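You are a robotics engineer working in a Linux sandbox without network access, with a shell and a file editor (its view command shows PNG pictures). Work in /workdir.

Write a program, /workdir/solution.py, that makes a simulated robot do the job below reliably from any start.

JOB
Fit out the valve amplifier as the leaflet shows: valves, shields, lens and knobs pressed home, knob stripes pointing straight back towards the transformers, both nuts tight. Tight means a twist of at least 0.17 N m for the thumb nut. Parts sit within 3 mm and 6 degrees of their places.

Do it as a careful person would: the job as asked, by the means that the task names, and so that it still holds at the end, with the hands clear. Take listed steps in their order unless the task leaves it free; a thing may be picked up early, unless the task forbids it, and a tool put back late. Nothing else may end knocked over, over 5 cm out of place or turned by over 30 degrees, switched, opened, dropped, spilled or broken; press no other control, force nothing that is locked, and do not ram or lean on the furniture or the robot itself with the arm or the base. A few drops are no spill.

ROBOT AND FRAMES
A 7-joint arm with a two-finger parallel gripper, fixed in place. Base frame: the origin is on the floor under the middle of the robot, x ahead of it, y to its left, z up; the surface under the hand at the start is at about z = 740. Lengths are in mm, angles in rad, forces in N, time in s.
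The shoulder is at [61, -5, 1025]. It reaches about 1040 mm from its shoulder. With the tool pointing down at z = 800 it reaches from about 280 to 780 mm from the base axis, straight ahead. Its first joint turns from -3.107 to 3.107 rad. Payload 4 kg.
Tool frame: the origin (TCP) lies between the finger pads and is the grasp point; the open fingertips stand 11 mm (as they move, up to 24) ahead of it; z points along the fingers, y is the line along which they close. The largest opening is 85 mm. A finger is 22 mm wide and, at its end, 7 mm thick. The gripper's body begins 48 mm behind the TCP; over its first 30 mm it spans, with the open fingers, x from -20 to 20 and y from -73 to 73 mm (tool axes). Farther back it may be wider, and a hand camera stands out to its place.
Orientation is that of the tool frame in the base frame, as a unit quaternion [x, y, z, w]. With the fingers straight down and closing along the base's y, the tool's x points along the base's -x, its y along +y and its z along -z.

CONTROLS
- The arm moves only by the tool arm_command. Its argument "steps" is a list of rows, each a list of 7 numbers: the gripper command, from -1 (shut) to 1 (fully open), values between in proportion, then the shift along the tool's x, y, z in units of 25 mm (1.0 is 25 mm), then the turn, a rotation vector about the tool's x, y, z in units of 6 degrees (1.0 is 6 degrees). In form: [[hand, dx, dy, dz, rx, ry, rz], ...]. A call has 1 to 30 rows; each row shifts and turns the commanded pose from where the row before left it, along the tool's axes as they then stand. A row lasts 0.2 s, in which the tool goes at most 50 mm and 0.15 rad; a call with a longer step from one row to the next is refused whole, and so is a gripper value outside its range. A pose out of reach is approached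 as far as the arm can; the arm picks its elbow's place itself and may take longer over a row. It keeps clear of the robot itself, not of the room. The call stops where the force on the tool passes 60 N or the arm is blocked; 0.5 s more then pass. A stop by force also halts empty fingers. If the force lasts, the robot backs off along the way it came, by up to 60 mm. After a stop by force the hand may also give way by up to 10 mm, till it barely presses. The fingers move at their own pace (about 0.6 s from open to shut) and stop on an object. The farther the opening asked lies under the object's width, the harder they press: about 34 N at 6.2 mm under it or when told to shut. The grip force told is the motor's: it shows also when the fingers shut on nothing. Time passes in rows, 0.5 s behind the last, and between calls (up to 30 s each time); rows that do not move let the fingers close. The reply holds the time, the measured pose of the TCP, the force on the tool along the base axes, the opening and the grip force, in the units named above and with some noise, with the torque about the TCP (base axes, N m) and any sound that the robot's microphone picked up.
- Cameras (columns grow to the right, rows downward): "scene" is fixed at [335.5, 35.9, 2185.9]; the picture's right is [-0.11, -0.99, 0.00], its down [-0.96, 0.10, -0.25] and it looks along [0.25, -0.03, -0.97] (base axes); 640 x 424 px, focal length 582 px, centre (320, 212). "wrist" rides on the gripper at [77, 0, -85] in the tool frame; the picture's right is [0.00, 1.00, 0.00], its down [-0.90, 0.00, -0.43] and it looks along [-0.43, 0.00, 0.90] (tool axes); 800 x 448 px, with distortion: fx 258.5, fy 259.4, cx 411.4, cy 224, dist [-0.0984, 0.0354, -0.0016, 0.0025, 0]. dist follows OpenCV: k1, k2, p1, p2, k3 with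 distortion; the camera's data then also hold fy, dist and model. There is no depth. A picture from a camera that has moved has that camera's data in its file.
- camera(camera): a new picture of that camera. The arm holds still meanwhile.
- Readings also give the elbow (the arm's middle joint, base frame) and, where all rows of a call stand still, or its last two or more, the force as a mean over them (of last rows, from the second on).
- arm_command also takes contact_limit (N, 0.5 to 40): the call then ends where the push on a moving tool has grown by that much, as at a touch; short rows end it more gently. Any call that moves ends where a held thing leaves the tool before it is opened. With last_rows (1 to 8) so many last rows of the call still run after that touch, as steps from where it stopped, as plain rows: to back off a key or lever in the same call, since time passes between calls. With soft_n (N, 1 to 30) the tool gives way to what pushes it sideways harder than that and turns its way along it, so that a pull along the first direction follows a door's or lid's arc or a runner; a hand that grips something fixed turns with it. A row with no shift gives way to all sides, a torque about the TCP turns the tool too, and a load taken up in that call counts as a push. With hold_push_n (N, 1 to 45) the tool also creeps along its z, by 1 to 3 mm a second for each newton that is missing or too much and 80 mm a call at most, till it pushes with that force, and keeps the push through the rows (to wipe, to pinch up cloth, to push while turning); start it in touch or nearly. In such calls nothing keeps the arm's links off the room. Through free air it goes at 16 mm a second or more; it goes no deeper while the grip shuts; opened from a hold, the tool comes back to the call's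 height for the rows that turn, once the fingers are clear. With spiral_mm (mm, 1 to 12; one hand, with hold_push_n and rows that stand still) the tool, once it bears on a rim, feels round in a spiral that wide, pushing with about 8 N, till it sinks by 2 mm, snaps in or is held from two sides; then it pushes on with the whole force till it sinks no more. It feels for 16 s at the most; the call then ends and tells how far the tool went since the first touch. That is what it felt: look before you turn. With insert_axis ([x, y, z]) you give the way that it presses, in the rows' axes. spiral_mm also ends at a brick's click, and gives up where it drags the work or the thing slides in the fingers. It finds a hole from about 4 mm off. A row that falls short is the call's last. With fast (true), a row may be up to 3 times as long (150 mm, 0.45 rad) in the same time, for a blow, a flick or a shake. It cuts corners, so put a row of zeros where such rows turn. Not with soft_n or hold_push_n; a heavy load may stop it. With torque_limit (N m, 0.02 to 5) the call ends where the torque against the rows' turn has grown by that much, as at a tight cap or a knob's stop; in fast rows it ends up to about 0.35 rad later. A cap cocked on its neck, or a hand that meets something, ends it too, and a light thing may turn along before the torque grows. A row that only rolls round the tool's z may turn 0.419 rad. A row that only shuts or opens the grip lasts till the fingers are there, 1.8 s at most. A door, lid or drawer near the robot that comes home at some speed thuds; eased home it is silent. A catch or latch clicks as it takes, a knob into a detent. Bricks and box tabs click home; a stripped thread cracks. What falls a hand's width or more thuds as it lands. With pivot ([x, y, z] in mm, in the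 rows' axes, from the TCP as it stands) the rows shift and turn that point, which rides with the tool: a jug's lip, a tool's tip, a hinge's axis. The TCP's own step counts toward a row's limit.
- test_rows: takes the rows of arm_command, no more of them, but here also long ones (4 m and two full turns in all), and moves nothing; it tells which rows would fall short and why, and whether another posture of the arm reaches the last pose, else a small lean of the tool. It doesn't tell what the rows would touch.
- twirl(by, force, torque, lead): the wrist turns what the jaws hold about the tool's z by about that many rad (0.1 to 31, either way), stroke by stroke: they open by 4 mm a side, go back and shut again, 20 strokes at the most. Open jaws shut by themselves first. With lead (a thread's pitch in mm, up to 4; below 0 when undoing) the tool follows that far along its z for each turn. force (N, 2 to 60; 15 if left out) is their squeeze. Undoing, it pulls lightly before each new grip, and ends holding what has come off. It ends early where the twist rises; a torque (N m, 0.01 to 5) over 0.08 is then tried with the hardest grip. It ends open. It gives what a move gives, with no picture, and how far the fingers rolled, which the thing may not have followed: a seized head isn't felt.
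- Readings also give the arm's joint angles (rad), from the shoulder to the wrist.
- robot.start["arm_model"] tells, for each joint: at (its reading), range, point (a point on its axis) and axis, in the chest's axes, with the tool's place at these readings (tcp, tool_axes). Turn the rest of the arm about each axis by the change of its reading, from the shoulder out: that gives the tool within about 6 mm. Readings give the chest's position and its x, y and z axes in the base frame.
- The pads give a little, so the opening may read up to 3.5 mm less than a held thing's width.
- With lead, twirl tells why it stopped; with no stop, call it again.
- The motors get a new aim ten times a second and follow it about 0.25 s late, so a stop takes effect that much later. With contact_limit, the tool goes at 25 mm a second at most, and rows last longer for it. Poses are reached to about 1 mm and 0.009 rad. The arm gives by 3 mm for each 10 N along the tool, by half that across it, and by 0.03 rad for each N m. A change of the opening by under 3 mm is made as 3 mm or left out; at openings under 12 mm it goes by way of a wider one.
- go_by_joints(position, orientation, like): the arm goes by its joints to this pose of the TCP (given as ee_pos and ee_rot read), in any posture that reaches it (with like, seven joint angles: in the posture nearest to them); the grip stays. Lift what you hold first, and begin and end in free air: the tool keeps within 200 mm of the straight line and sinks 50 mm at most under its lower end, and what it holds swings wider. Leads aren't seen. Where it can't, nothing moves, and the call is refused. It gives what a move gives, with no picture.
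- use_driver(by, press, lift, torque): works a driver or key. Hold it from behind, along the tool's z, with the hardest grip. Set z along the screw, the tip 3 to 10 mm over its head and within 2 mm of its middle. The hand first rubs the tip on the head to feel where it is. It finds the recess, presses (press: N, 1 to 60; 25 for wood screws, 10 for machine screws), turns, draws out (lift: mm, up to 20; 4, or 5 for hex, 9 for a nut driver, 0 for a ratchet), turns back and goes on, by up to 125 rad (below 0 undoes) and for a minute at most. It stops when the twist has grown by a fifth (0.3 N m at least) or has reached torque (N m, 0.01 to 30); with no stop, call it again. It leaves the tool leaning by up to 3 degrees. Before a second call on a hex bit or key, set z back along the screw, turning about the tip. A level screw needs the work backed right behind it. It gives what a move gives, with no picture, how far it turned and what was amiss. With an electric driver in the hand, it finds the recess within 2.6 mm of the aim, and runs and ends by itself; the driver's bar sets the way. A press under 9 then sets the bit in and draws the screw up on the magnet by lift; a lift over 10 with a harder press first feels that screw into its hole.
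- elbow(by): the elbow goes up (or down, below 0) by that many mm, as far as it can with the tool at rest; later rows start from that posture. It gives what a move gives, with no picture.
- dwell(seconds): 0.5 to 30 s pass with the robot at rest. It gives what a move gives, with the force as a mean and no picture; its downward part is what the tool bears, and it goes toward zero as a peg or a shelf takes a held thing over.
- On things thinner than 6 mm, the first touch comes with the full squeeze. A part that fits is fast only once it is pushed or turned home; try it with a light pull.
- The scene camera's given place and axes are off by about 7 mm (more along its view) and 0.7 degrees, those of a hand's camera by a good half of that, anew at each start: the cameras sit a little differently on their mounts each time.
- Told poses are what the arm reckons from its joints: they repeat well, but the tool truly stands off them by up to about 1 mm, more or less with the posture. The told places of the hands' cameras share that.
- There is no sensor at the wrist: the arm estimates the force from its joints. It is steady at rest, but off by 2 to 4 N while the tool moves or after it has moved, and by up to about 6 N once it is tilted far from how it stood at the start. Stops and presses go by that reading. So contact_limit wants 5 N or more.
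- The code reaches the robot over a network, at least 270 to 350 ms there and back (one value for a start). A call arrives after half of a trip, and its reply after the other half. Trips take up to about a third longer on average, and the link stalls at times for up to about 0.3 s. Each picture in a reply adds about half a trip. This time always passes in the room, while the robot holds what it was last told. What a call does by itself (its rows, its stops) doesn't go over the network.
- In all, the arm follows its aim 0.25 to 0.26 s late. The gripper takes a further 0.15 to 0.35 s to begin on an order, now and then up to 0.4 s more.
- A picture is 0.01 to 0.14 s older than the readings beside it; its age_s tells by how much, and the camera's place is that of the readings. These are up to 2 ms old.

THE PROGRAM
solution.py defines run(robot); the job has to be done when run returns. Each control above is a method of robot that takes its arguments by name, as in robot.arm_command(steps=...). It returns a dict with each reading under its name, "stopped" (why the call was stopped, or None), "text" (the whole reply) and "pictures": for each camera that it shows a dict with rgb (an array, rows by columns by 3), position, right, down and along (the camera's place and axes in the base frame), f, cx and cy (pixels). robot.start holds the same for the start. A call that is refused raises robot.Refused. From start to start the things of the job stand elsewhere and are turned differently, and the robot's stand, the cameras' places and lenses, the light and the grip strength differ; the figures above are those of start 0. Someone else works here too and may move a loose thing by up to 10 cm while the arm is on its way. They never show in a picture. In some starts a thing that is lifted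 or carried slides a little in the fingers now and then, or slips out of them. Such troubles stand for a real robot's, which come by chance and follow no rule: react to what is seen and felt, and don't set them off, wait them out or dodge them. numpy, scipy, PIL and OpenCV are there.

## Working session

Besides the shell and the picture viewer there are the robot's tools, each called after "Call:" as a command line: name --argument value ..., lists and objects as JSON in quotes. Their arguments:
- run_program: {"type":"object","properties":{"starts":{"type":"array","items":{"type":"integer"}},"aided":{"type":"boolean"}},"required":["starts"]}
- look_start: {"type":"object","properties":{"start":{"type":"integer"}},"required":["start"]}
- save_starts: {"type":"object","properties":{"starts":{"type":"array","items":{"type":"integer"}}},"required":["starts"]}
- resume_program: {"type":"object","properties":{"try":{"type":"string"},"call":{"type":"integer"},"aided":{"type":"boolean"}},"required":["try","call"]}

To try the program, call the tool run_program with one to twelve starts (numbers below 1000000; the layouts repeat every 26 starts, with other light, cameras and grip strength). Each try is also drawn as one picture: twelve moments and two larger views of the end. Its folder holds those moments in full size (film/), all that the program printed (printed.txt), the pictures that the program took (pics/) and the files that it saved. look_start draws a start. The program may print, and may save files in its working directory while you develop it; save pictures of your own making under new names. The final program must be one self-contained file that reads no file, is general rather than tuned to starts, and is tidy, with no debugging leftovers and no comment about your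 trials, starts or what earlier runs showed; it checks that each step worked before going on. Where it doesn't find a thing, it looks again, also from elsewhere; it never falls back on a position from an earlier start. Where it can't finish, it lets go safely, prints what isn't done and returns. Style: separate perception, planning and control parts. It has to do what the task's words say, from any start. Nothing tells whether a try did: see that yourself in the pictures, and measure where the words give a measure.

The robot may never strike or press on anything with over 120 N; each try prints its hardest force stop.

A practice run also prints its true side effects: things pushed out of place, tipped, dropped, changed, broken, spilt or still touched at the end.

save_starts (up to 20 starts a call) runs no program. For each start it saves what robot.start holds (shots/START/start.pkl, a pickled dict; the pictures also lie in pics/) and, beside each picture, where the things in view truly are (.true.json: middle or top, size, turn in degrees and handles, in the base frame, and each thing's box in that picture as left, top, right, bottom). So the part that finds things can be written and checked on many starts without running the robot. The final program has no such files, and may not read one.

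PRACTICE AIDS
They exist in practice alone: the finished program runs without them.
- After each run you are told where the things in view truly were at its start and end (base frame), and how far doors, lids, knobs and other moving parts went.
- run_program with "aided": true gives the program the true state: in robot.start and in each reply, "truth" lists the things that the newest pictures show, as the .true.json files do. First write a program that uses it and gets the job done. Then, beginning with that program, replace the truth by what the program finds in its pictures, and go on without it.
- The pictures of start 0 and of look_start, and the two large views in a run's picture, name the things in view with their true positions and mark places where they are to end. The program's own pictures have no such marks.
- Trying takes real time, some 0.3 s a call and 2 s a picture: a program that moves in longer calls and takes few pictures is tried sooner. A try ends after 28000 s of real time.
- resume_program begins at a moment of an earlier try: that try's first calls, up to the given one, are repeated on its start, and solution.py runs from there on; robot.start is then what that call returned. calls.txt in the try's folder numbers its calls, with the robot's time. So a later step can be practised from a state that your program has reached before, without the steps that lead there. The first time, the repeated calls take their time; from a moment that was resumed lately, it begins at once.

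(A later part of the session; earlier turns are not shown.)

```bash
cd /workdir; cat src/e_job.py
```

```text
# ======================================================================================
# The job
# ======================================================================================

ATTEMPTS = 30               # for each place
TIGHT = 0.25                # N m
THREAD_PITCH = 1.0
LIGHT_PUSH, TRIAL_PUSH, SPIRAL_PUSH, FULL_PUSH = 8.0, 12.0, 28.0, 36.0
MOST_SLIDE = 12.0           # how far a part may give way in the fingers while it is pressed


class Unfinished(Exception):
    """The job cannot go on."""


class Job:
    def __init__(self, robot):
        self.arm = Arm(robot)
        self.planner = Planner(Kinematics(robot.start))
        self.correction = np.zeros(6)
        self.bench = None
        self.load = None            # the held part, in the tool frame
        self.taken_by = None        # the hold in which it was picked up
        self.fetched = set()        # parts that were laid on a free spot
        self.to_do = [kind for kind in LEAFLET_ORDER for _ in kind.places]

    def say(self, *words):
        print(*words)

    # ---- Getting about and looking ----

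    def room(self):
        return self.bench.room() if self.bench else HeightMap(np.zeros(3))

    def travel(self, pose, near=None):
        """Swings through free air to a pose; False if there is no way."""
        kin, arm, room = self.planner.kin, self.arm, self.room()
        goal, _ = kin.posture(pose, *((arm.joints, 1.0) if near is None else (near, 5.0)))
        if goal is None or not hand_is_clear(room, [pose], arm.gap, roomy=True)[0]:
            return False
        if np.linalg.norm(pose.p - arm.pose.p) < 60 and np.abs(goal - arm.joints).max() < 0.3:
            return arm.follow([pose])
        route = self.planner.route(arm.joints, goal, room, arm.gap, self.load)
        if not route:
            self.say("  no route", arm.joints.round(1), goal.round(1))
        for posture in route or ():
            way = self.planner.poses_along(arm.joints, posture, 12)[1:]
            way[-1] = pose if posture is goal else way[-1]
            if not arm.swing(way, posture):
                return False
        return bool(route) and np.linalg.norm(pose.p - arm.pose.p) < 8

    def go_over(self, hold):
        return self.travel(hold.way[-1], hold.posture)

    def shoot(self):
        return View(self.arm.picture(), self.arm.gap, self.correction)

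    def look_from(self, poses):
        self.arm.set_opening(FULL_OPENING)
        return [self.shoot() for pose in poses if self.travel(self.planner.pulled_in(pose))]

    def sight_amplifier(self, pose):
        """The amplifier's rough pose, or None, and the view of it; a doubtful match gets a second look."""
        score, rough, views = 0.0, None, self.look_from([pose])
        if views:
            score, rough = find_amplifier(views[0])
        if 0.45 < score < 0.65 and 300 < np.linalg.norm(rough.p[:2]) < 950:
            views = self.look_from([overview_of(rough.p)]) or views
            score, rough = find_amplifier(views[0])
        return rough if score > 0.56 else None, views

    def find_bench(self):
        """Finds the amplifier and what stands round it, and learns how the camera is mounted."""
        for attempt, pose in enumerate(overview_poses()):
            rough, views = self.sight_amplifier(pose)
            if not rough:
                continue
            views += self.look_from([*calibration_poses(rough, 0.3 * attempt), *survey_poses(rough, 0.03 * attempt)])
            amp, correction = calibrate(views, rough) or (None, None)
            leaflet = amp and find_leaflet(views, amp)
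            if leaflet:
                self.correction = correction
                self.bench = Bench(amp, leaflet, fit_riser(views, leaflet), find_rack(views, amp, 560, 178))
                self.note_parts(views, amp.p, 640)
                self.bench.strangers = map_strangers(views, self.bench)
                return
        raise Unfinished("the amplifier and its leaflet were not found")

    def check_amplifier(self):
        """Looks whether the amplifier still stands where it did."""
        amp = follow_amplifier(self.look_from(calibration_poses(self.bench.amp, 0)), self.bench.amp)
        self.say("  amp", amp and (amp.p - self.bench.amp.p).round(2), amp and round(math.degrees(wrap(bearing(amp.R[:, 0]) - bearing(self.bench.amp.R[:, 0]))), 2))
        if amp:
            self.bench.move_amplifier(amp)

    def note_parts(self, views, centre, half, spare=()):
        """Looks anew for the loose parts round a centre; a known part that no view could show is kept.

        Of a spare kind one more is sought than is missing, as something else may have been taken for it.
        """
        bench, room = self.bench, self.bench.room()
        expected = [part for part in bench.loose if np.abs(part.pose.p - centre)[:2].max() < half - 60
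                    and best_views(part.pose.p, views, 1, room.clear_sight)]
        bench.loose = [part for part in bench.loose if part not in expected]
        bench.loose += find_parts(views, bench, [*bench.missing(), *spare], centre, half, expected)
        bench.guard_rest = bench.guard_rest or next((part.pose for part in bench.loose if part.kind is GUARD), None)

    def look_round(self, point):
        views, rack = self.look_from(poses_over(point)), self.bench.rack
        if views and rack and np.linalg.norm(rack.p - point) < 200:
            self.bench.rack = find_rack(views, rack, 40, 16) or rack
        self.note_parts(views, point, 200)

    def search(self, attempt, spare):
        """Looks over the whole table anew; what is still missing may lie on the deck or stand on its end."""
        bench = self.bench
        views = self.look_from(survey_poses(bench.amp, 0.13 * (attempt % 3 - 1)))
        self.note_parts(views, bench.amp.p, 760, spare)
        if bench.missing() or spare:
            views += self.look_from(deck_poses(bench.amp))
            for find in (find_fallen, find_on_end):
                bench.loose += find(views, bench, [*bench.missing(), *spare])

    # ---- Taking a part ----

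    def back_out(self, hold):
        """Goes from where the tool is, at or near a hold, up the hold's way."""
        low = self.arm.pose.shifted(way_out(hold.tool) * max(hold.way[0].p[2] - self.arm.pose.p[2], 0))
        self.arm.follow([low], 10.0)
        self.arm.follow([pose for pose in hold.way[1:] if pose.p[2] > low.p[2] or pose is hold.way[-1]])

    def look_closely(self, part, hold):
        """Goes most of the way to a hold and notes where the part lies; False if it is not about where it was.

        If the hand hides the part from here, the look before has to do.
        """
        arm = self.arm
        arm.set_opening(FULL_OPENING)
        if not self.go_over(hold):
            self.planner.mishaps.append(hold.tool)
            return False
        views, way = [self.shoot()], stand_off(hold, 65)
        if not hand_is_clear(self.room(), way, FULL_OPENING, roomy=True).all():
            arm.set_opening(hold.opening)
        if not arm.follow(way[1:]):
            self.planner.mishaps.append(hold.tool)
            self.back_out(hold)
            return False
        views.append(self.shoot())
        seen, showing = part, [view for view in views if view.share_shown(part.points(4.0)) >= 0.5]
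        if Likeness(part.kind, part.pose, showing).looks:
            seen = fit_part(GUARD, part.pose, views) if part.kind is GUARD else examine(part, views, self.bench)
        moved = np.linalg.norm(seen.pose.p - part.pose.p)
        self.say(f"  seen {seen.score:.2f} moved {moved:.1f} {math.degrees(angle_between(seen.pose.axis, part.pose.axis)):.0f}", seen.note and np.round(seen.note, 2))
        if self.bench.believes(seen) and moved < 12:
            tipped, part.pose, part.score = part.tipped, seen.pose, seen.score
            if part.tipped == tipped:
                return True
        self.planner.mishaps.append(hold.tool)
        self.back_out(hold)
        self.look_round(part.pose.p)
        return False

    def enter(self, hold):
        """Goes from over a hold into it; False if something is in the way."""
        arm = self.arm
        arm.set_opening(hold.opening)
        if not arm.follow([pose for pose in hold.way[1:2] if pose.p[2] < arm.pose.p[2]] + hold.way[:1], 12.0):
            return False
        arm.settle(hold.way[0])
        return arm.feel_to(hold.tool)

    def take(self, part, plan, replan):
        """Picks a part up; gives the plan as fitted to a close look, or None."""
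        if not self.look_closely(part, plan.grip):
            return None
        arm, rough, plan = self.arm, plan, replan(plan.grip.tool)
        if not plan or plan.cost > rough.cost + 2.5:
            self.say("  plan lost")
            self.planner.mishaps.append(rough.grip.tool)
            self.back_out(rough.grip)
            return None
        if self.enter(plan.grip):
            tool = arm.pose
            if part.flat:
                arm.follow([plan.grip.tool.shifted(-1.6 * Z)])
            arm.set_opening(0)
            self.say(f"  gap {arm.gap - part.kind.width:.1f} off", (tool.p - plan.grip.tool.p).round(1))
            if arm.holds(part.kind):
                self.bench.loose.remove(part)
                self.load, self.taken_by = plan.load, plan.grip
            else:
                arm.set_opening(plan.grip.opening)
        else:
            self.say("  touched", (arm.pose.p - plan.grip.tool.p).round(1))
        if not self.load:
            self.planner.mishaps.append(plan.grip.tool)
        self.back_out(plan.grip)
        if self.still_holding():
            return plan
        self.look_round(part.pose.p)
        return None

    def still_holding(self):
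        if self.load and not self.arm.holds(self.load.kind):
            self.say("  lost", self.arm.gap, self.arm.pose.p.round())
            self.load = None
        return self.load is not None

    def carry(self, release):
        """Takes the held part over a release; False if it was lost on the way or has swung in the fingers.

        The pads touch the rectifier's bulge in two points only, so that is the one part that can swing far.
        """
        if not self.go_over(release) or not self.still_holding():
            return False
        tool = self.arm.pose
        swung = self.load.kind is RECTIFIER and swung_pose(tool @ self.load.pose, tool.R[:, 1], self.shoot())
        if swung:
            self.say("  swung", round(math.degrees(angle_between(swung.axis, (tool @ self.load.pose).axis))))
            self.load = Part(RECTIFIER, tool.inverse() @ swung)
        return not swung

    # ---- Moving a part to where it is easier to take ----

    def lay_down(self, release):
        """Lays the held part on the table; True if it was let go there."""
        arm = self.arm
        if not self.carry(release):
            return False
        lowered = arm.lower(release)
        if lowered:
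            arm.feel_to(release.tool.shifted(-2 * Z), 5)
            self.say("  laid", (arm.pose.p - release.tool.p).round(1))
        laid = self.still_holding() and lowered
        if laid:
            part = Part(self.load.kind, release.tool @ self.load.pose)
            part.pose, self.load = come_to_rest(part, self.bench.supports()), None
            arm.set_opening(release.opening)
            self.bench.loose.append(part)
            self.fetched.add(part)
        self.back_out(release)
        return laid

    def put_away_load(self):
        """Lays the held part, if there is one, on a free spot, or else back where it lay."""
        attempt = 0
        while self.still_holding():
            if attempt == ATTEMPTS:
                raise Unfinished("there is no room to lay a part down")
            releases = self.planner.putting_down(self.bench, self.load, self.arm.joints)
            release = next(itertools.islice(releases, attempt, None), self.taken_by)
            if self.lay_down(release):
                self.look_round(release.tool.p)
            attempt += 1

    def fetch(self, part, plan):
        plan = self.take(part, plan, lambda like: self.planner.fetching(self.bench, part, self.arm.joints, like))
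        if plan and self.lay_down(plan.release) and plan.grip.opening > part.kind.width + 15:
            self.look_round((plan.release.tool @ plan.load.pose).p)

    def shove(self, part, plan):
        arm, before = self.arm, part.pose.p
        if not self.look_closely(part, plan.start):
            return
        start, end = (plan.start.shifted(part.pose.p - before), plan.end.shifted(part.pose.p - before))
        run = end.tool.p - start.tool.p
        if self.enter(start.shifted(8 * plan.on_top * Z)):
            if plan.on_top:
                arm.drag(start.tool, run)
            else:
                arm.feel_to(end.tool, 12)
        if np.linalg.norm(arm.pose.p - start.tool.p) < np.linalg.norm(arm.pose.p - end.tool.p):
            self.planner.mishaps.append(start.tool)
        self.say("  shoved", (arm.pose.p - end.tool.p).round(1))
        self.back_out(end.shifted((arm.pose.p - end.tool.p) * [1, 1, 0]))
        self.look_round(before + run / 2)

    # ---- Fitting a part ----

    def soundings(self, kind, lines):
        """Sets the held part down along one upright line of the tool after another.

        Yields the line, the force read in free air, and how far over its seat the part stands.
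        """
        arm, seat = self.arm, lines[0].p[2]
        hover, arm.sounds = arm.pose.p[2], ""
        for line in lines:
            arm.follow([arm.pose.at_height(hover), line.at_height(hover)])
            arm.settle(line.at_height(hover))
            unloaded = arm.force[2]
            arm.feel_to(line.at_height(seat - 8), 6)
            self.say("  touch", (arm.pose.p - lines[0].p).round(1))
            if not self.still_holding():
                return
            yield line, unloaded, arm.pose.p[2] - seat
            hover = max(seat + kind.rim + 5, arm.pose.p[2] + 4)

    def press_home(self, kind, release):
        """Finds the hole or the collar under the held part and presses it home; True if it snapped."""
        arm, seat, bottomed = self.arm, release.p[2], 0
        spirals = [4, 6, 8] if kind.rubs else []
        for line, unloaded, short in self.soundings(kind, probing_lines(release, kind)):
            arm.press_down(line, unloaded, FULL_PUSH if short < 5 else TRIAL_PUSH, FULL_PUSH, seat - MOST_SLIDE)
            self.say("  press", (arm.pose.p - release.p).round(1), arm.snapped)
            if spirals and not arm.snapped and arm.pose.p[2] > seat + 6:
                arm.spiral_in(spirals.pop(0), SPIRAL_PUSH)
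                self.say("  spiral", (arm.pose.p - release.p).round(1), arm.snapped)
            bottomed += arm.pose.p[2] < seat + 5
            if arm.snapped or bottomed == 2 or arm.pose.p[2] < seat - 0.7 * MOST_SLIDE:
                break
        return arm.snapped

    def set_on_studs(self, kind, release):
        """Lowers the held guard or nut over the studs; True if it went down over them."""
        arm, lines, highest = self.arm, probing_lines(release, kind), None
        for line, unloaded, short in self.soundings(kind, lines[:7] + lines):
            if highest is None or short < highest - 0.5:
                arm.press_down(line, unloaded, LIGHT_PUSH, LIGHT_PUSH, release.p[2] - 4)
                short = arm.pose.p[2] - release.p[2]
                self.say("  press", (self.arm.pose.p - release.p).round(1), False)
            highest = max(short, highest or short)
            if short < (max(4, highest - 13) if kind is GUARD else max(7.5, highest - 3)):
                return True
        return False

    def stripe_error(self, place):
        """How far the stripe of the knob in the fingers is turned from straight back, or None if it is not seen."""
        seat = self.bench.seat(KNOB, place, KNOB.yaws[0])
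        seen = stripe_pose(Pose(seat.R, self.arm.pose(self.load.pose.p)), self.shoot(), 60)
        self.say("  stripe", seen and round(math.degrees(wrap(bearing(seen.R[:, 0]) - bearing(seat.R[:, 0]))), 1))
        return seen and wrap(bearing(seen.R[:, 0]) - bearing(seat.R[:, 0]))

    def slip_on_shaft(self, release):
        """Finds the shaft under the held knob; gives the force read in free air, or None if it is not found."""
        arm, on_shaft, spirals = self.arm, release.p[2] + 6, [4, 6, 8]
        for line, unloaded, _ in self.soundings(KNOB, probing_lines(release, KNOB)):
            if arm.pose.p[2] > on_shaft:
                arm.press_down(line, unloaded, LIGHT_PUSH, LIGHT_PUSH, on_shaft)
                self.say("  press", (arm.pose.p - release.p).round(1), False)
            if arm.pose.p[2] > on_shaft and spirals:
                arm.spiral_in(spirals.pop(0), LIGHT_PUSH)
                self.say("  spiral", (arm.pose.p - release.p).round(1), arm.snapped)
            if arm.pose.p[2] <= on_shaft:
                return unloaded
        return None

    def fit_knob(self, place, release):
        """Slips the held knob on its shaft, turns its stripe straight back and presses it home; True if it snapped."""
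        arm, shaft = self.arm, self.bench.seat(KNOB, place).p
        error = self.stripe_error(place)
        unloaded = None if error is None else self.slip_on_shaft(release.turned(-Z * error, shaft))
        if unloaded is None:
            return False
        for _ in range(5):
            error = self.stripe_error(place)
            if error is None or arm.snapped:
                break
            if abs(error) < math.radians(1.7):
                arm.press_down(arm.pose, unloaded, FULL_PUSH, FULL_PUSH, release.p[2] - MOST_SLIDE)
                break
            arm.twist(-error, shaft)
        self.say("  press", (arm.pose.p - release.p).round(1), arm.snapped)
        return arm.snapped

    def straddle_nut(self, place):
        """Brings the open fingers round a nut that sits on its stud; gives the hold."""
        for _ in range(4):
            hold = self.planner.screwing(self.bench, place, self.arm.joints)
            if not hold:
                break
            if self.go_over(hold):
                if self.enter(hold):
                    return hold
                self.back_out(hold)
            self.planner.mishaps.append(hold.tool)
        raise Unfinished("a nut on its stud could not be taken hold of")

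    def tighten(self, place):
        """Screws down a nut that sits on its stud."""
        arm, hold, confirmed = self.arm, self.straddle_nut(place), 0
        for _ in range(25):
            confirmed = confirmed + 1 if arm.screw_down(6, TIGHT, THREAD_PITCH) else 0
            self.say("  twirl", (arm.pose.p - hold.tool.p).round(1), confirmed, arm.text.split("fingers rolled")[-1].split())
            if arm.gap < NUT.width + 6:
                arm.set_opening(hold.opening)
            rolled = axes_from(hold.tool.axis, arm.pose.R[:, 0])
            if confirmed == 2:
                break
            arm.settle(Pose(rolled, hold.tool.p))
        self.back_out(replace(hold, way=[Pose(rolled, pose.p) for pose in hold.way]))
        if confirmed < 2:
            raise Unfinished("a nut did not get tight")

    def seat(self, kind, place, release):
        """Brings the held part from over its place on to it; True if it got there."""
        if not self.arm.lower(release):
            self.say("  touched on the way down", (self.arm.pose.p - release.tool.p).round(1))
            return False
        if kind in (GUARD, NUT):
            return self.set_on_studs(kind, release.tool)
        return self.fit_knob(place, release.tool) if kind is KNOB else self.press_home(kind, release.tool)

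    def install(self, part, place, plan):
        arm, kind = self.arm, part.kind
        plan = self.take(part, plan, lambda like: self.planner.fitting(self.bench, part, place, arm.joints, like))
        if not plan or not self.carry(plan.release):
            return
        seated = self.seat(kind, place, plan.release)
        if seated:
            self.bench.fitted[kind, place] = Part(kind, plan.release.tool @ plan.load.pose)
            self.load = None
            arm.set_opening(plan.release.opening)
        elif self.still_holding():
            self.planner.mishaps.append(plan.release.tool)
        self.back_out(plan.release)
        if not seated:
            self.put_away_load()
            self.check_amplifier()
        elif kind is NUT:
            self.tighten(place)

    # ---- The whole job ----

    def moves(self, kind, place, shove_first):
        """Moves that would bring a place a step nearer to being filled, the most promising first."""
        planner, bench, near = self.planner, self.bench, self.arm.joints
        parts = sorted((part for part in bench.loose if part.kind is kind),
                       key=lambda part: (part not in self.fetched, planner.trouble_at(part.pose.p)))
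        last_resorts = []
        if parts and shove_first:
            yield self.shove, parts[0], planner.shoving(bench, parts[0], near)
        for part in parts:
            direct = None if part.tipped or part.on_deck else planner.fitting(bench, part, place, near)
            if direct and (direct.cost < 8 or part in self.fetched):
                yield self.install, part, place, direct
            fetch = planner.fetching(bench, part, near) if part.tipped or part not in self.fetched else None
            if fetch and fetch.grip.cost < 10:
                yield self.fetch, part, fetch
            last_resorts += [(self.install, part, place, direct), (self.fetch, part, fetch)]
        for part in parts:
            yield self.shove, part, planner.shoving(bench, part, near)
        yield from last_resorts

    def fill(self, kind, place):
        setbacks = 0
        for attempt in range(ATTEMPTS):
            missing, mishaps = len(self.bench.missing()), len(self.planner.mishaps)
            moves = self.moves(kind, place, shove_first=setbacks % 3 == 2)
            action, *arguments = next((move for move in moves if move[-1]), [None])
            if action:
                self.say(kind.name, place, {"install": "fit"}.get(action.__name__, action.__name__), arguments[0].pose.p[:2].round(), arguments[0].tipped, round(getattr(arguments[-1], "cost", 0), 1))
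                action(*arguments)
                self.put_away_load()
            if (kind, place) in self.bench.fitted:
                return
            setbacks = setbacks + 1 if len(self.planner.mishaps) > mishaps else 0
            if not action or len(self.bench.missing()) > missing or attempt % 6 == 5:
                self.say(f"{kind.name} search")
                self.search(attempt, [] if action or kind in self.bench.missing() else [kind])
        raise Unfinished(f"a {kind.name} could not be found or fitted")

    def work(self):
        self.find_bench()
        for kind in LEAFLET_ORDER:
            for place in sorted(kind.places, key=lambda place: -np.linalg.norm(self.bench.seat(kind, place).p[:2])):
                self.fill(kind, place)
                self.to_do.remove(kind)

    def let_go(self):
        """Rises clear of everything and lays down what is still held."""
        self.arm.feel_to(self.planner.pulled_in(self.arm.pose.at_height(max(self.arm.pose.p[2], TRAVEL_Z))), 15)
        self.put_away_load()


def run(robot):
    job = Job(robot)
    for step in (job.work, job.let_go):
        try:
            step()
        except (Unfinished, robot.Refused) as reason:
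            print("Stopped:", reason)
    if job.to_do:
        print("Not fitted:", ", ".join(kind.name for kind in job.to_do))
    else:
        print("All parts are fitted and both nuts are tight.")
```

```bash
cd /workdir; cat src/b3_room.py
```

```text
# ---- What else stands on the table ----


def find_rack(views, guess, span, spread):
    """The pose of the valve rack, found by its holes within a span and so many degrees of a guess; or None."""
    def rack_print(x, y):
        holes = np.any([np.hypot(x - a, y - b) < r for a, b, r in RACK_HOLES], axis=0)
        board = (np.abs(x) < RACK_SIZE[0] / 2) & (np.abs(y) < RACK_SIZE[1] / 2)
        return np.where(holes, -1, 0.25 * board), (np.abs(x) < 108) & (np.abs(y) < 63)

    def shade(view):
        light, redness, yellowness = cv2.split(view.tones())
        return [np.where((yellowness > -0.17) & (redness < 0.15), (light - yellowness).clip(-0.6, 0.2), 0)]

    pose = guess.at_height(TABLE_Z + RACK_SIZE[2])
    for span, step, yaws in ((span, 4.0, degrees_range(spread, 4)), (10, 1.0, degrees_range(4, 0.5))):
        image = mosaic(views, plane_grid(pose, span + 124, span + 124, step), shade)[0]
        score, pose = slide_and_turn(image + 0.01 * np.sin(np.indices(image.shape).sum(axis=0) * 2.0),
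                                     pose, step, rack_print, 124, yaws)
    return pose if score > 0.45 else None


def carve(views, amp, points):
    """Where on a level grid space may be filled: no view looks through it at bare wood or at the amplifier."""
    empty = np.zeros(points.shape[:2], bool)
    chassis = amp(loft_points([(z, -164, 164, -114, 114) for z in (0, -DECK_HEIGHT)], 20))
    for view in views:
        bare = view.bare.copy()
        view.cover(bare, chassis, 1)
        values, clear = view.flatten(bare, points)
        empty |= clear & (values > 0)
    return ~empty


def find_leaflet(views, amp):
    """The rough pose of the leaflet's lower edge, found as a wide thing behind the amplifier, or None."""
    def outline(x, y):
        return (y > 0) & (np.abs(x) < LEAFLET_SIZE[0] / 2), (np.abs(x) < 260) & (y > -40) & (y < 70)

    frame = Pose(turn(Z, bearing(amp.p) - math.pi / 2), [*amp.p[:2], RISER_Z + 6]) @ Pose(np.eye(3), 180 * Y)
    filled = carve(views, amp, plane_grid(frame, 560, 560, 5.0))
    score, pose = slide_and_turn(filled, frame, 5.0, outline, 280, degrees_range(50, 1))
    return pose.shifted(-6 * Z) if score > 0.6 else None


def fit_riser(views, leaflet):
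    """The pose of the riser under the leaflet, fitted to the edges of the shadow between its legs."""
    (half, drop), t = RISER_OPENING, np.linspace(0, 1, 30)[:, None]
    legs = [side * half * X - (drop + 3 + 60 * t) * Z for side in (-1, 1)]
    edges = np.vstack([(2 * t - 1) * (half - 9) * X - drop * Z, *legs])
    band = (edges + np.repeat([Z, -X, X], len(t), axis=0) * np.linspace(-4.5, 4.5, 6)[:, None, None]).reshape(-1, 3)
    lights = [np.log(cv2.GaussianBlur(view.rgb.mean(axis=2), (0, 0), 0.6) + 8) for view in views]

    def contrast(poses):
        points, total = np.array([pose(band) for pose in poses]), 0
        for view, light in zip(views, lights):
            values, clear = (layer.reshape(len(poses), 2, 3, -1) for layer in view.flatten(light, points))
            steps = np.diff(values.mean(axis=2), axis=1)[:, 0]
            total += np.sum(steps.clip(-0.4, 0.4) * clear.all(axis=(1, 2)), axis=1)
        return total

    poses = [leaflet @ Pose(turn(Z, yaw), [x, y, 0])
             for x in range(-28, 29, 4) for y in range(-21, 22, 3) for yaw in degrees_range(4.5, 1.5)]
    return climb(contrast, poses[contrast(poses).argmax()], [X, Y], [Z / half], (2, 2, 1))


class HeightMap:
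    """The height of the highest thing over each square millimetre round a centre."""

    HALF = 800

    def __init__(self, centre, heights=None):
        self.centre = centre
        self.heights = np.full((2 * self.HALF + 1,) * 2, TABLE_Z, np.float32) if heights is None else heights
        self.widened = {0: self.heights}

    def copy(self):
        return HeightMap(self.centre, self.heights.copy())

    def grid(self, z, step):
        return plane_grid(Pose(np.eye(3), [*self.centre[:2], z]), self.HALF, self.HALF, step)

    def cells(self, points):
        return tuple(np.clip(points[..., i] - (self.centre[i] - self.HALF - 0.5), 0, 2 * self.HALF).astype(np.int32)
                     for i in (1, 0))

    def at(self, points, margin=0):
        """The greatest height within a margin round each point."""
        if margin not in self.widened:
            known = max(m for m in self.widened if m < margin)
            kernel = disc(margin - known) if margin < 20 else np.ones((2 * (margin - known) + 1,) * 2, np.uint8)
            self.widened[margin] = cv2.dilate(self.widened[known], kernel)
        return self.widened[margin][self.cells(points)]

    def footprint(self, points, margin=0):
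        """The cells under the convex hull of some points, as a window of the map and a mask in it."""
        row, column = self.cells(points)
        top, left = max(row.min() - margin, 0), max(column.min() - margin, 0)
        window = self.heights[top:row.max() + margin + 1, left:column.max() + margin + 1]
        mask = np.zeros(window.shape, np.uint8)
        fill_hull(mask, np.column_stack([column - left, row - top]), 1)
        return window, cv2.dilate(mask, disc(margin)) > 0

    def erase(self, points, margin):
        window, mask = self.footprint(points, margin)
        window[mask] = TABLE_Z

    def add_block(self, pose, x, y, half_x, half_y, height):
        corners = pose([(x + i * half_x, y + j * half_y, height) for i in (-1, 1) for j in (-1, 1)])
        window, mask = self.footprint(corners)
        window[mask] = np.maximum(window[mask], corners[0, 2])

    def add_part(self, part):
        points = part.points(0.7)
        np.maximum.at(self.heights, self.cells(points), points[:, 2].astype(np.float32))

    def clear_sight(self, point, eye):
        """True if nothing taller than a lying part stands between a point and a camera."""
        ray = point + np.outer(np.linspace(0, 1, 60), eye - point)
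        ray = ray[ray[:, 2] > point[2] + 38]
        return bool(np.all(self.at(ray) < ray[:, 2]))


@dataclass
class Bench:
    """What is known of the things on the table."""

    amp: Pose
    leaflet: Pose
    riser: Pose
    rack: Pose = None
    guard_rest: Pose = None
    strangers: HeightMap = None                      # things that are no part of the job
    loose: list = field(default_factory=list)
    fitted: dict = field(default_factory=dict)       # by (kind, place)

    def seat(self, kind, place, yaw=0.0):
        return self.amp @ Pose(turn(Z, yaw), [*place, kind.seat])

    def move_amplifier(self, amp):
        """Notes where the amplifier stands if that is clearly elsewhere; what is fitted has gone with it."""
        change, posts = amp @ self.amp.inverse(), self.amp([(*post, 0) for post in POSTS])
        if np.linalg.norm(change(posts) - posts, axis=1).max() > 1.5:
            self.amp = amp
            for part in self.fitted.values():
                part.pose = change @ part.pose

    def missing(self):
        """The kind of each part whose whereabouts are not known."""
        known = [part.kind for part in [*self.loose, *self.fitted.values()]]
        return [kind for kind in LEAFLET_ORDER for _ in kind.places[known.count(kind):]]

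    def on_table(self, points, margin=0):
        """True for points over the stretch of table that is worked on."""
        x, y, _ = np.moveaxis(self.riser.inverse()(points), -1, 0)
        return (np.abs(x) < BENCH_HALF_WIDTH - margin) & (y > margin - BENCH_DEPTH) & (y < WALL_DEPTH - 7 - margin)

    def over_deck(self, points):
        return np.all(np.abs(self.amp.inverse()(points)[..., :2]) < [165, 115], axis=-1)

    def doubt_at(self, points):
        """By how many times a part has to show better at these points than on the bare table."""
        return np.where(self.strangers.at(points) > TABLE_Z, 1.55, 1.0) if self.strangers else 1.0

    def trust_at(self, room, points):
        """From 0 to 1, how well a part that seems to be at these points may be on the table there."""
        return (self.on_table(points, -25) & (room.at(points) < DECK_Z - 5)) / self.doubt_at(points)

    def believes(self, part):
        """True if a part shows well enough for where it is seen; dark corners of the deck look much like a knob."""
        return part.score > LIKELY * (1.4 if part.on_deck and part.kind is KNOB else self.doubt_at(part.pose.p))

    def screens(self):
        """The riser with the leaflet, and the amplifier, each as points on its outline."""
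        width, depth, height = LEAFLET_SIZE
        return [self.riser(loft_points([(-20, -RISER_HALF_WIDTH, RISER_HALF_WIDTH, -10, WALL_DEPTH),
                                        (height, -width / 2, width / 2, depth - 10, depth)], 30)),
                self.amp(loft_points([(z, -160, 160, -110, 110) for z in (0, -20)], 30))]

    def supports(self, on_deck=False):
        """A height map of what a part may lie on: the deck, or else the table and the rack, short of its rim."""
        supports = HeightMap(self.amp.p)
        if on_deck:
            supports.add_block(self.amp, 0, 0, 200, 150, 0)
        elif self.rack:
            supports.add_block(self.rack, 0, 0, RACK_SIZE[0] / 2 - 3, RACK_SIZE[1] / 2 - 3, 0)
        return supports

    def room(self, without=()):
        """A height map of all but the given parts."""
        room = self.strangers.copy() if self.strangers else HeightMap(self.amp.p)
        room.add_block(self.amp, 0, 0, 162, 112, 0)
        for places, half_x, half_y, height in DECK_BLOCKS:
            for x, y in places:
                room.add_block(self.amp, x, y, half_x, half_y, height)
        width, depth, height = LEAFLET_SIZE
        for y in np.arange(-4, WALL_DEPTH, 4):
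            room.add_block(self.leaflet, 0, y + 2, width / 2 + 3, 2, min((y + 8) / depth, 1) * height)
        room.add_block(self.riser, 0, WALL_DEPTH / 2, RISER_HALF_WIDTH, WALL_DEPTH / 2 + RISER_OVERHANG, 2)
        for x in range(-700, 701, 100):
            room.add_block(self.riser, x, WALL_DEPTH + 30, 50, 30, 800)
        if self.rack:
            room.add_block(self.rack, 0, 0, RACK_SIZE[0] / 2, RACK_SIZE[1] / 2, 0)
        for block in GUARD_REST_BLOCKS if self.guard_rest else ():
            room.add_block(self.guard_rest.at_height(TABLE_Z), *block)
        for part in [*self.loose, *self.fitted.values()]:
            if part not in without:
                room.add_part(part)
        return room


class DeckView(View):
    """A view for parts on the amplifier's deck: what is known to stand there is hidden, and the deck counts as wood."""

    def __init__(self, view, bench):
        self.rgb, self.lens, self.tones, self.clear = view.rgb, view.lens, view.tones, view.clear.copy()
        for places, half_x, half_y, height in [*DECK_BLOCKS, (RINGS, 20, 20, 0)]:
            for x, y in places:
                block = [(z, x - half_x - 1, x + half_x + 1, y - half_y - 1, y + half_y + 1) for z in (0, height)]
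                self.cover(self.clear, bench.amp(loft_points(block, 40)), 0)
        for part in bench.fitted.values():
            self.cover(self.clear, part.points(4.0), 0)

    def colours(self):
        light, redness, yellowness = cv2.split(self.tones())
        wood, *others = colour_fits(light, redness, yellowness)
        deck = ramp(light, -0.75, -0.45) * ramp(np.abs(redness + 0.16), 0.14, 0.08)
        cheek = ramp(light, -0.1, -0.3) * ramp(np.abs(redness - 0.05), 0.18, 0.12)
        ground = np.maximum(wood, np.maximum(deck, cheek) * ramp(np.abs(yellowness + 0.18), 0.14, 0.09))
        return (np.vstack([ground] + [fit * (1 - ground) for fit in others]) * 255).astype(np.uint8)


def map_strangers(views, bench, step=5.0):
    """A height map of whatever stands on the table and is none of the known things."""
    strangers = HeightMap(bench.amp.p)
    standing = bench.on_table(strangers.grid(TABLE_Z, step))
    heights = np.full(standing.shape, TABLE_Z, np.float32)
    for z in TABLE_Z + np.arange(8, 140, 10):
        standing &= carve(views, bench.amp, strangers.grid(z, step))
        heights[standing] = z + 12
    strangers.heights[:] = cv2.resize(heights, strangers.heights.shape, interpolation=cv2.INTER_NEAREST)
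    strangers.erase(bench.amp(loft_points([(0, -162, 162, -112, 112)] * 2)), 14)
    for part in bench.loose:
        strangers.erase(part.points(4.0), 20)
    solid = cv2.morphologyEx(strangers.heights, cv2.MORPH_OPEN, np.ones((13, 13), np.uint8))
    return HeightMap(bench.amp.p, cv2.dilate(solid, disc(6)))


def leaning_in_rack(views, bench, room):
    """Rough poses of small valves that stand or lean in the rack's holes."""
    for x, y, _ in RACK_HOLES if bench.rack else ():
        hole = bench.rack([x, y, -4])
        near = best_views(hole, views, 3, room.clear_sight)
        poses = [Pose(R, hole + R[:, 2] * SMALL.top * 0.75)
                 for R in [np.eye(3)] + [turn(Z, yaw) @ turn(Y, 0.42) for yaw in degrees_range(165, 30)]]
        scores = [Likeness(SMALL, pose, near)([pose])[0] for pose in poses]
        if max(scores) > 0.35:
            yield poses[np.argmax(scores)]


def examine(part, views, bench):
    """A roughly known part as these views show it."""
    if part.kind is GUARD:
        return examine_guard(part.pose, views, bench.guard_rest)
    if part.on_deck:
        views = [DeckView(view, bench) for view in views]
    if not part.kind.lying:
        return examine_standing(part, views, bench.supports(part.on_deck))
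    if abs(part.spine[2]) > 0.6:
        return fit_part(part.kind, part.pose, views, free=True, rough=2.5)
    return examine_lying(part.kind, part.pose, views, bench.supports(part.on_deck))


def likeliest(found, wanted, bench):
    """The best of some found parts, as many of each kind as are wanted, and no two in one place."""
    wanted, chosen = list(wanted), []
    for part in sorted(filter(bench.believes, found), key=lambda part: -part.score):
        if part.kind in wanted and not any(overlap(part, other) for other in chosen + bench.loose):
            chosen.append(part)
            wanted.remove(part.kind)
    return chosen


def find_parts(views, bench, wanted, centre, half, expected=()):
    """The likeliest parts of the wanted kinds in a square round a centre, where some may be expected to lie."""
    room = bench.room()
    trust = functools.partial(bench.trust_at, room)

    def near(pose):
        return best_views(pose.p, views, 4, room.clear_sight)

    level = [*centre[:2], TABLE_Z + 14]
    proposed = propose(views, resting_models(wanted, TABLE_Z), level, half, bench.screens(), trust)
    found = [part for part in (examine(part, near(part.pose), bench) for part in proposed) if trust(part.pose.p)]
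    found += [examine(part, near(part.pose), bench) for part in expected]
    if SMALL in wanted:
        found += [fit_part(SMALL, pose, near(pose), free=True) for pose in leaning_in_rack(views, bench, room)]
    return likeliest(found, wanted, bench)


def find_fallen(views, bench, wanted):
    """The likeliest parts of the wanted kinds among what lies on the amplifier's deck."""
    room, wanted = bench.room(), [kind for kind in wanted if kind is not GUARD]
    deck_views = [DeckView(view, bench) for view in views]
    proposed = propose(deck_views, resting_models(wanted, DECK_Z), bench.amp.p + 14 * Z, 230, (), bench.over_deck)
    found = [examine(part, best_views(part.pose.p, views, 4, room.clear_sight), bench) for part in proposed]
    return likeliest(found, wanted, bench)


def find_on_end(views, bench, wanted):
    """The likeliest valves and shields of the wanted kinds among what stands on its end on the table."""
    room, found = bench.room(), []
    for kind in {kind for kind in wanted if kind.lying}:
        upright = Pose(np.eye(3), (TABLE_Z + kind.top) * Z)
        poses = [upright, end_over_end(upright)] if kind is SHIELD else [upright]
        level = [*bench.amp.p[:2], TABLE_Z + 2 * kind.top - 5]
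        for part in propose(views, {kind: poses}, level, 760, bench.screens(), functools.partial(bench.trust_at, room)):
            near = best_views(part.pose.p, views, 4, room.clear_sight)
            found += [fit_part(kind, pose.shifted(part.pose.p * [1, 1, 0]), near) for pose in poses]
    return likeliest(found, wanted, bench)
```

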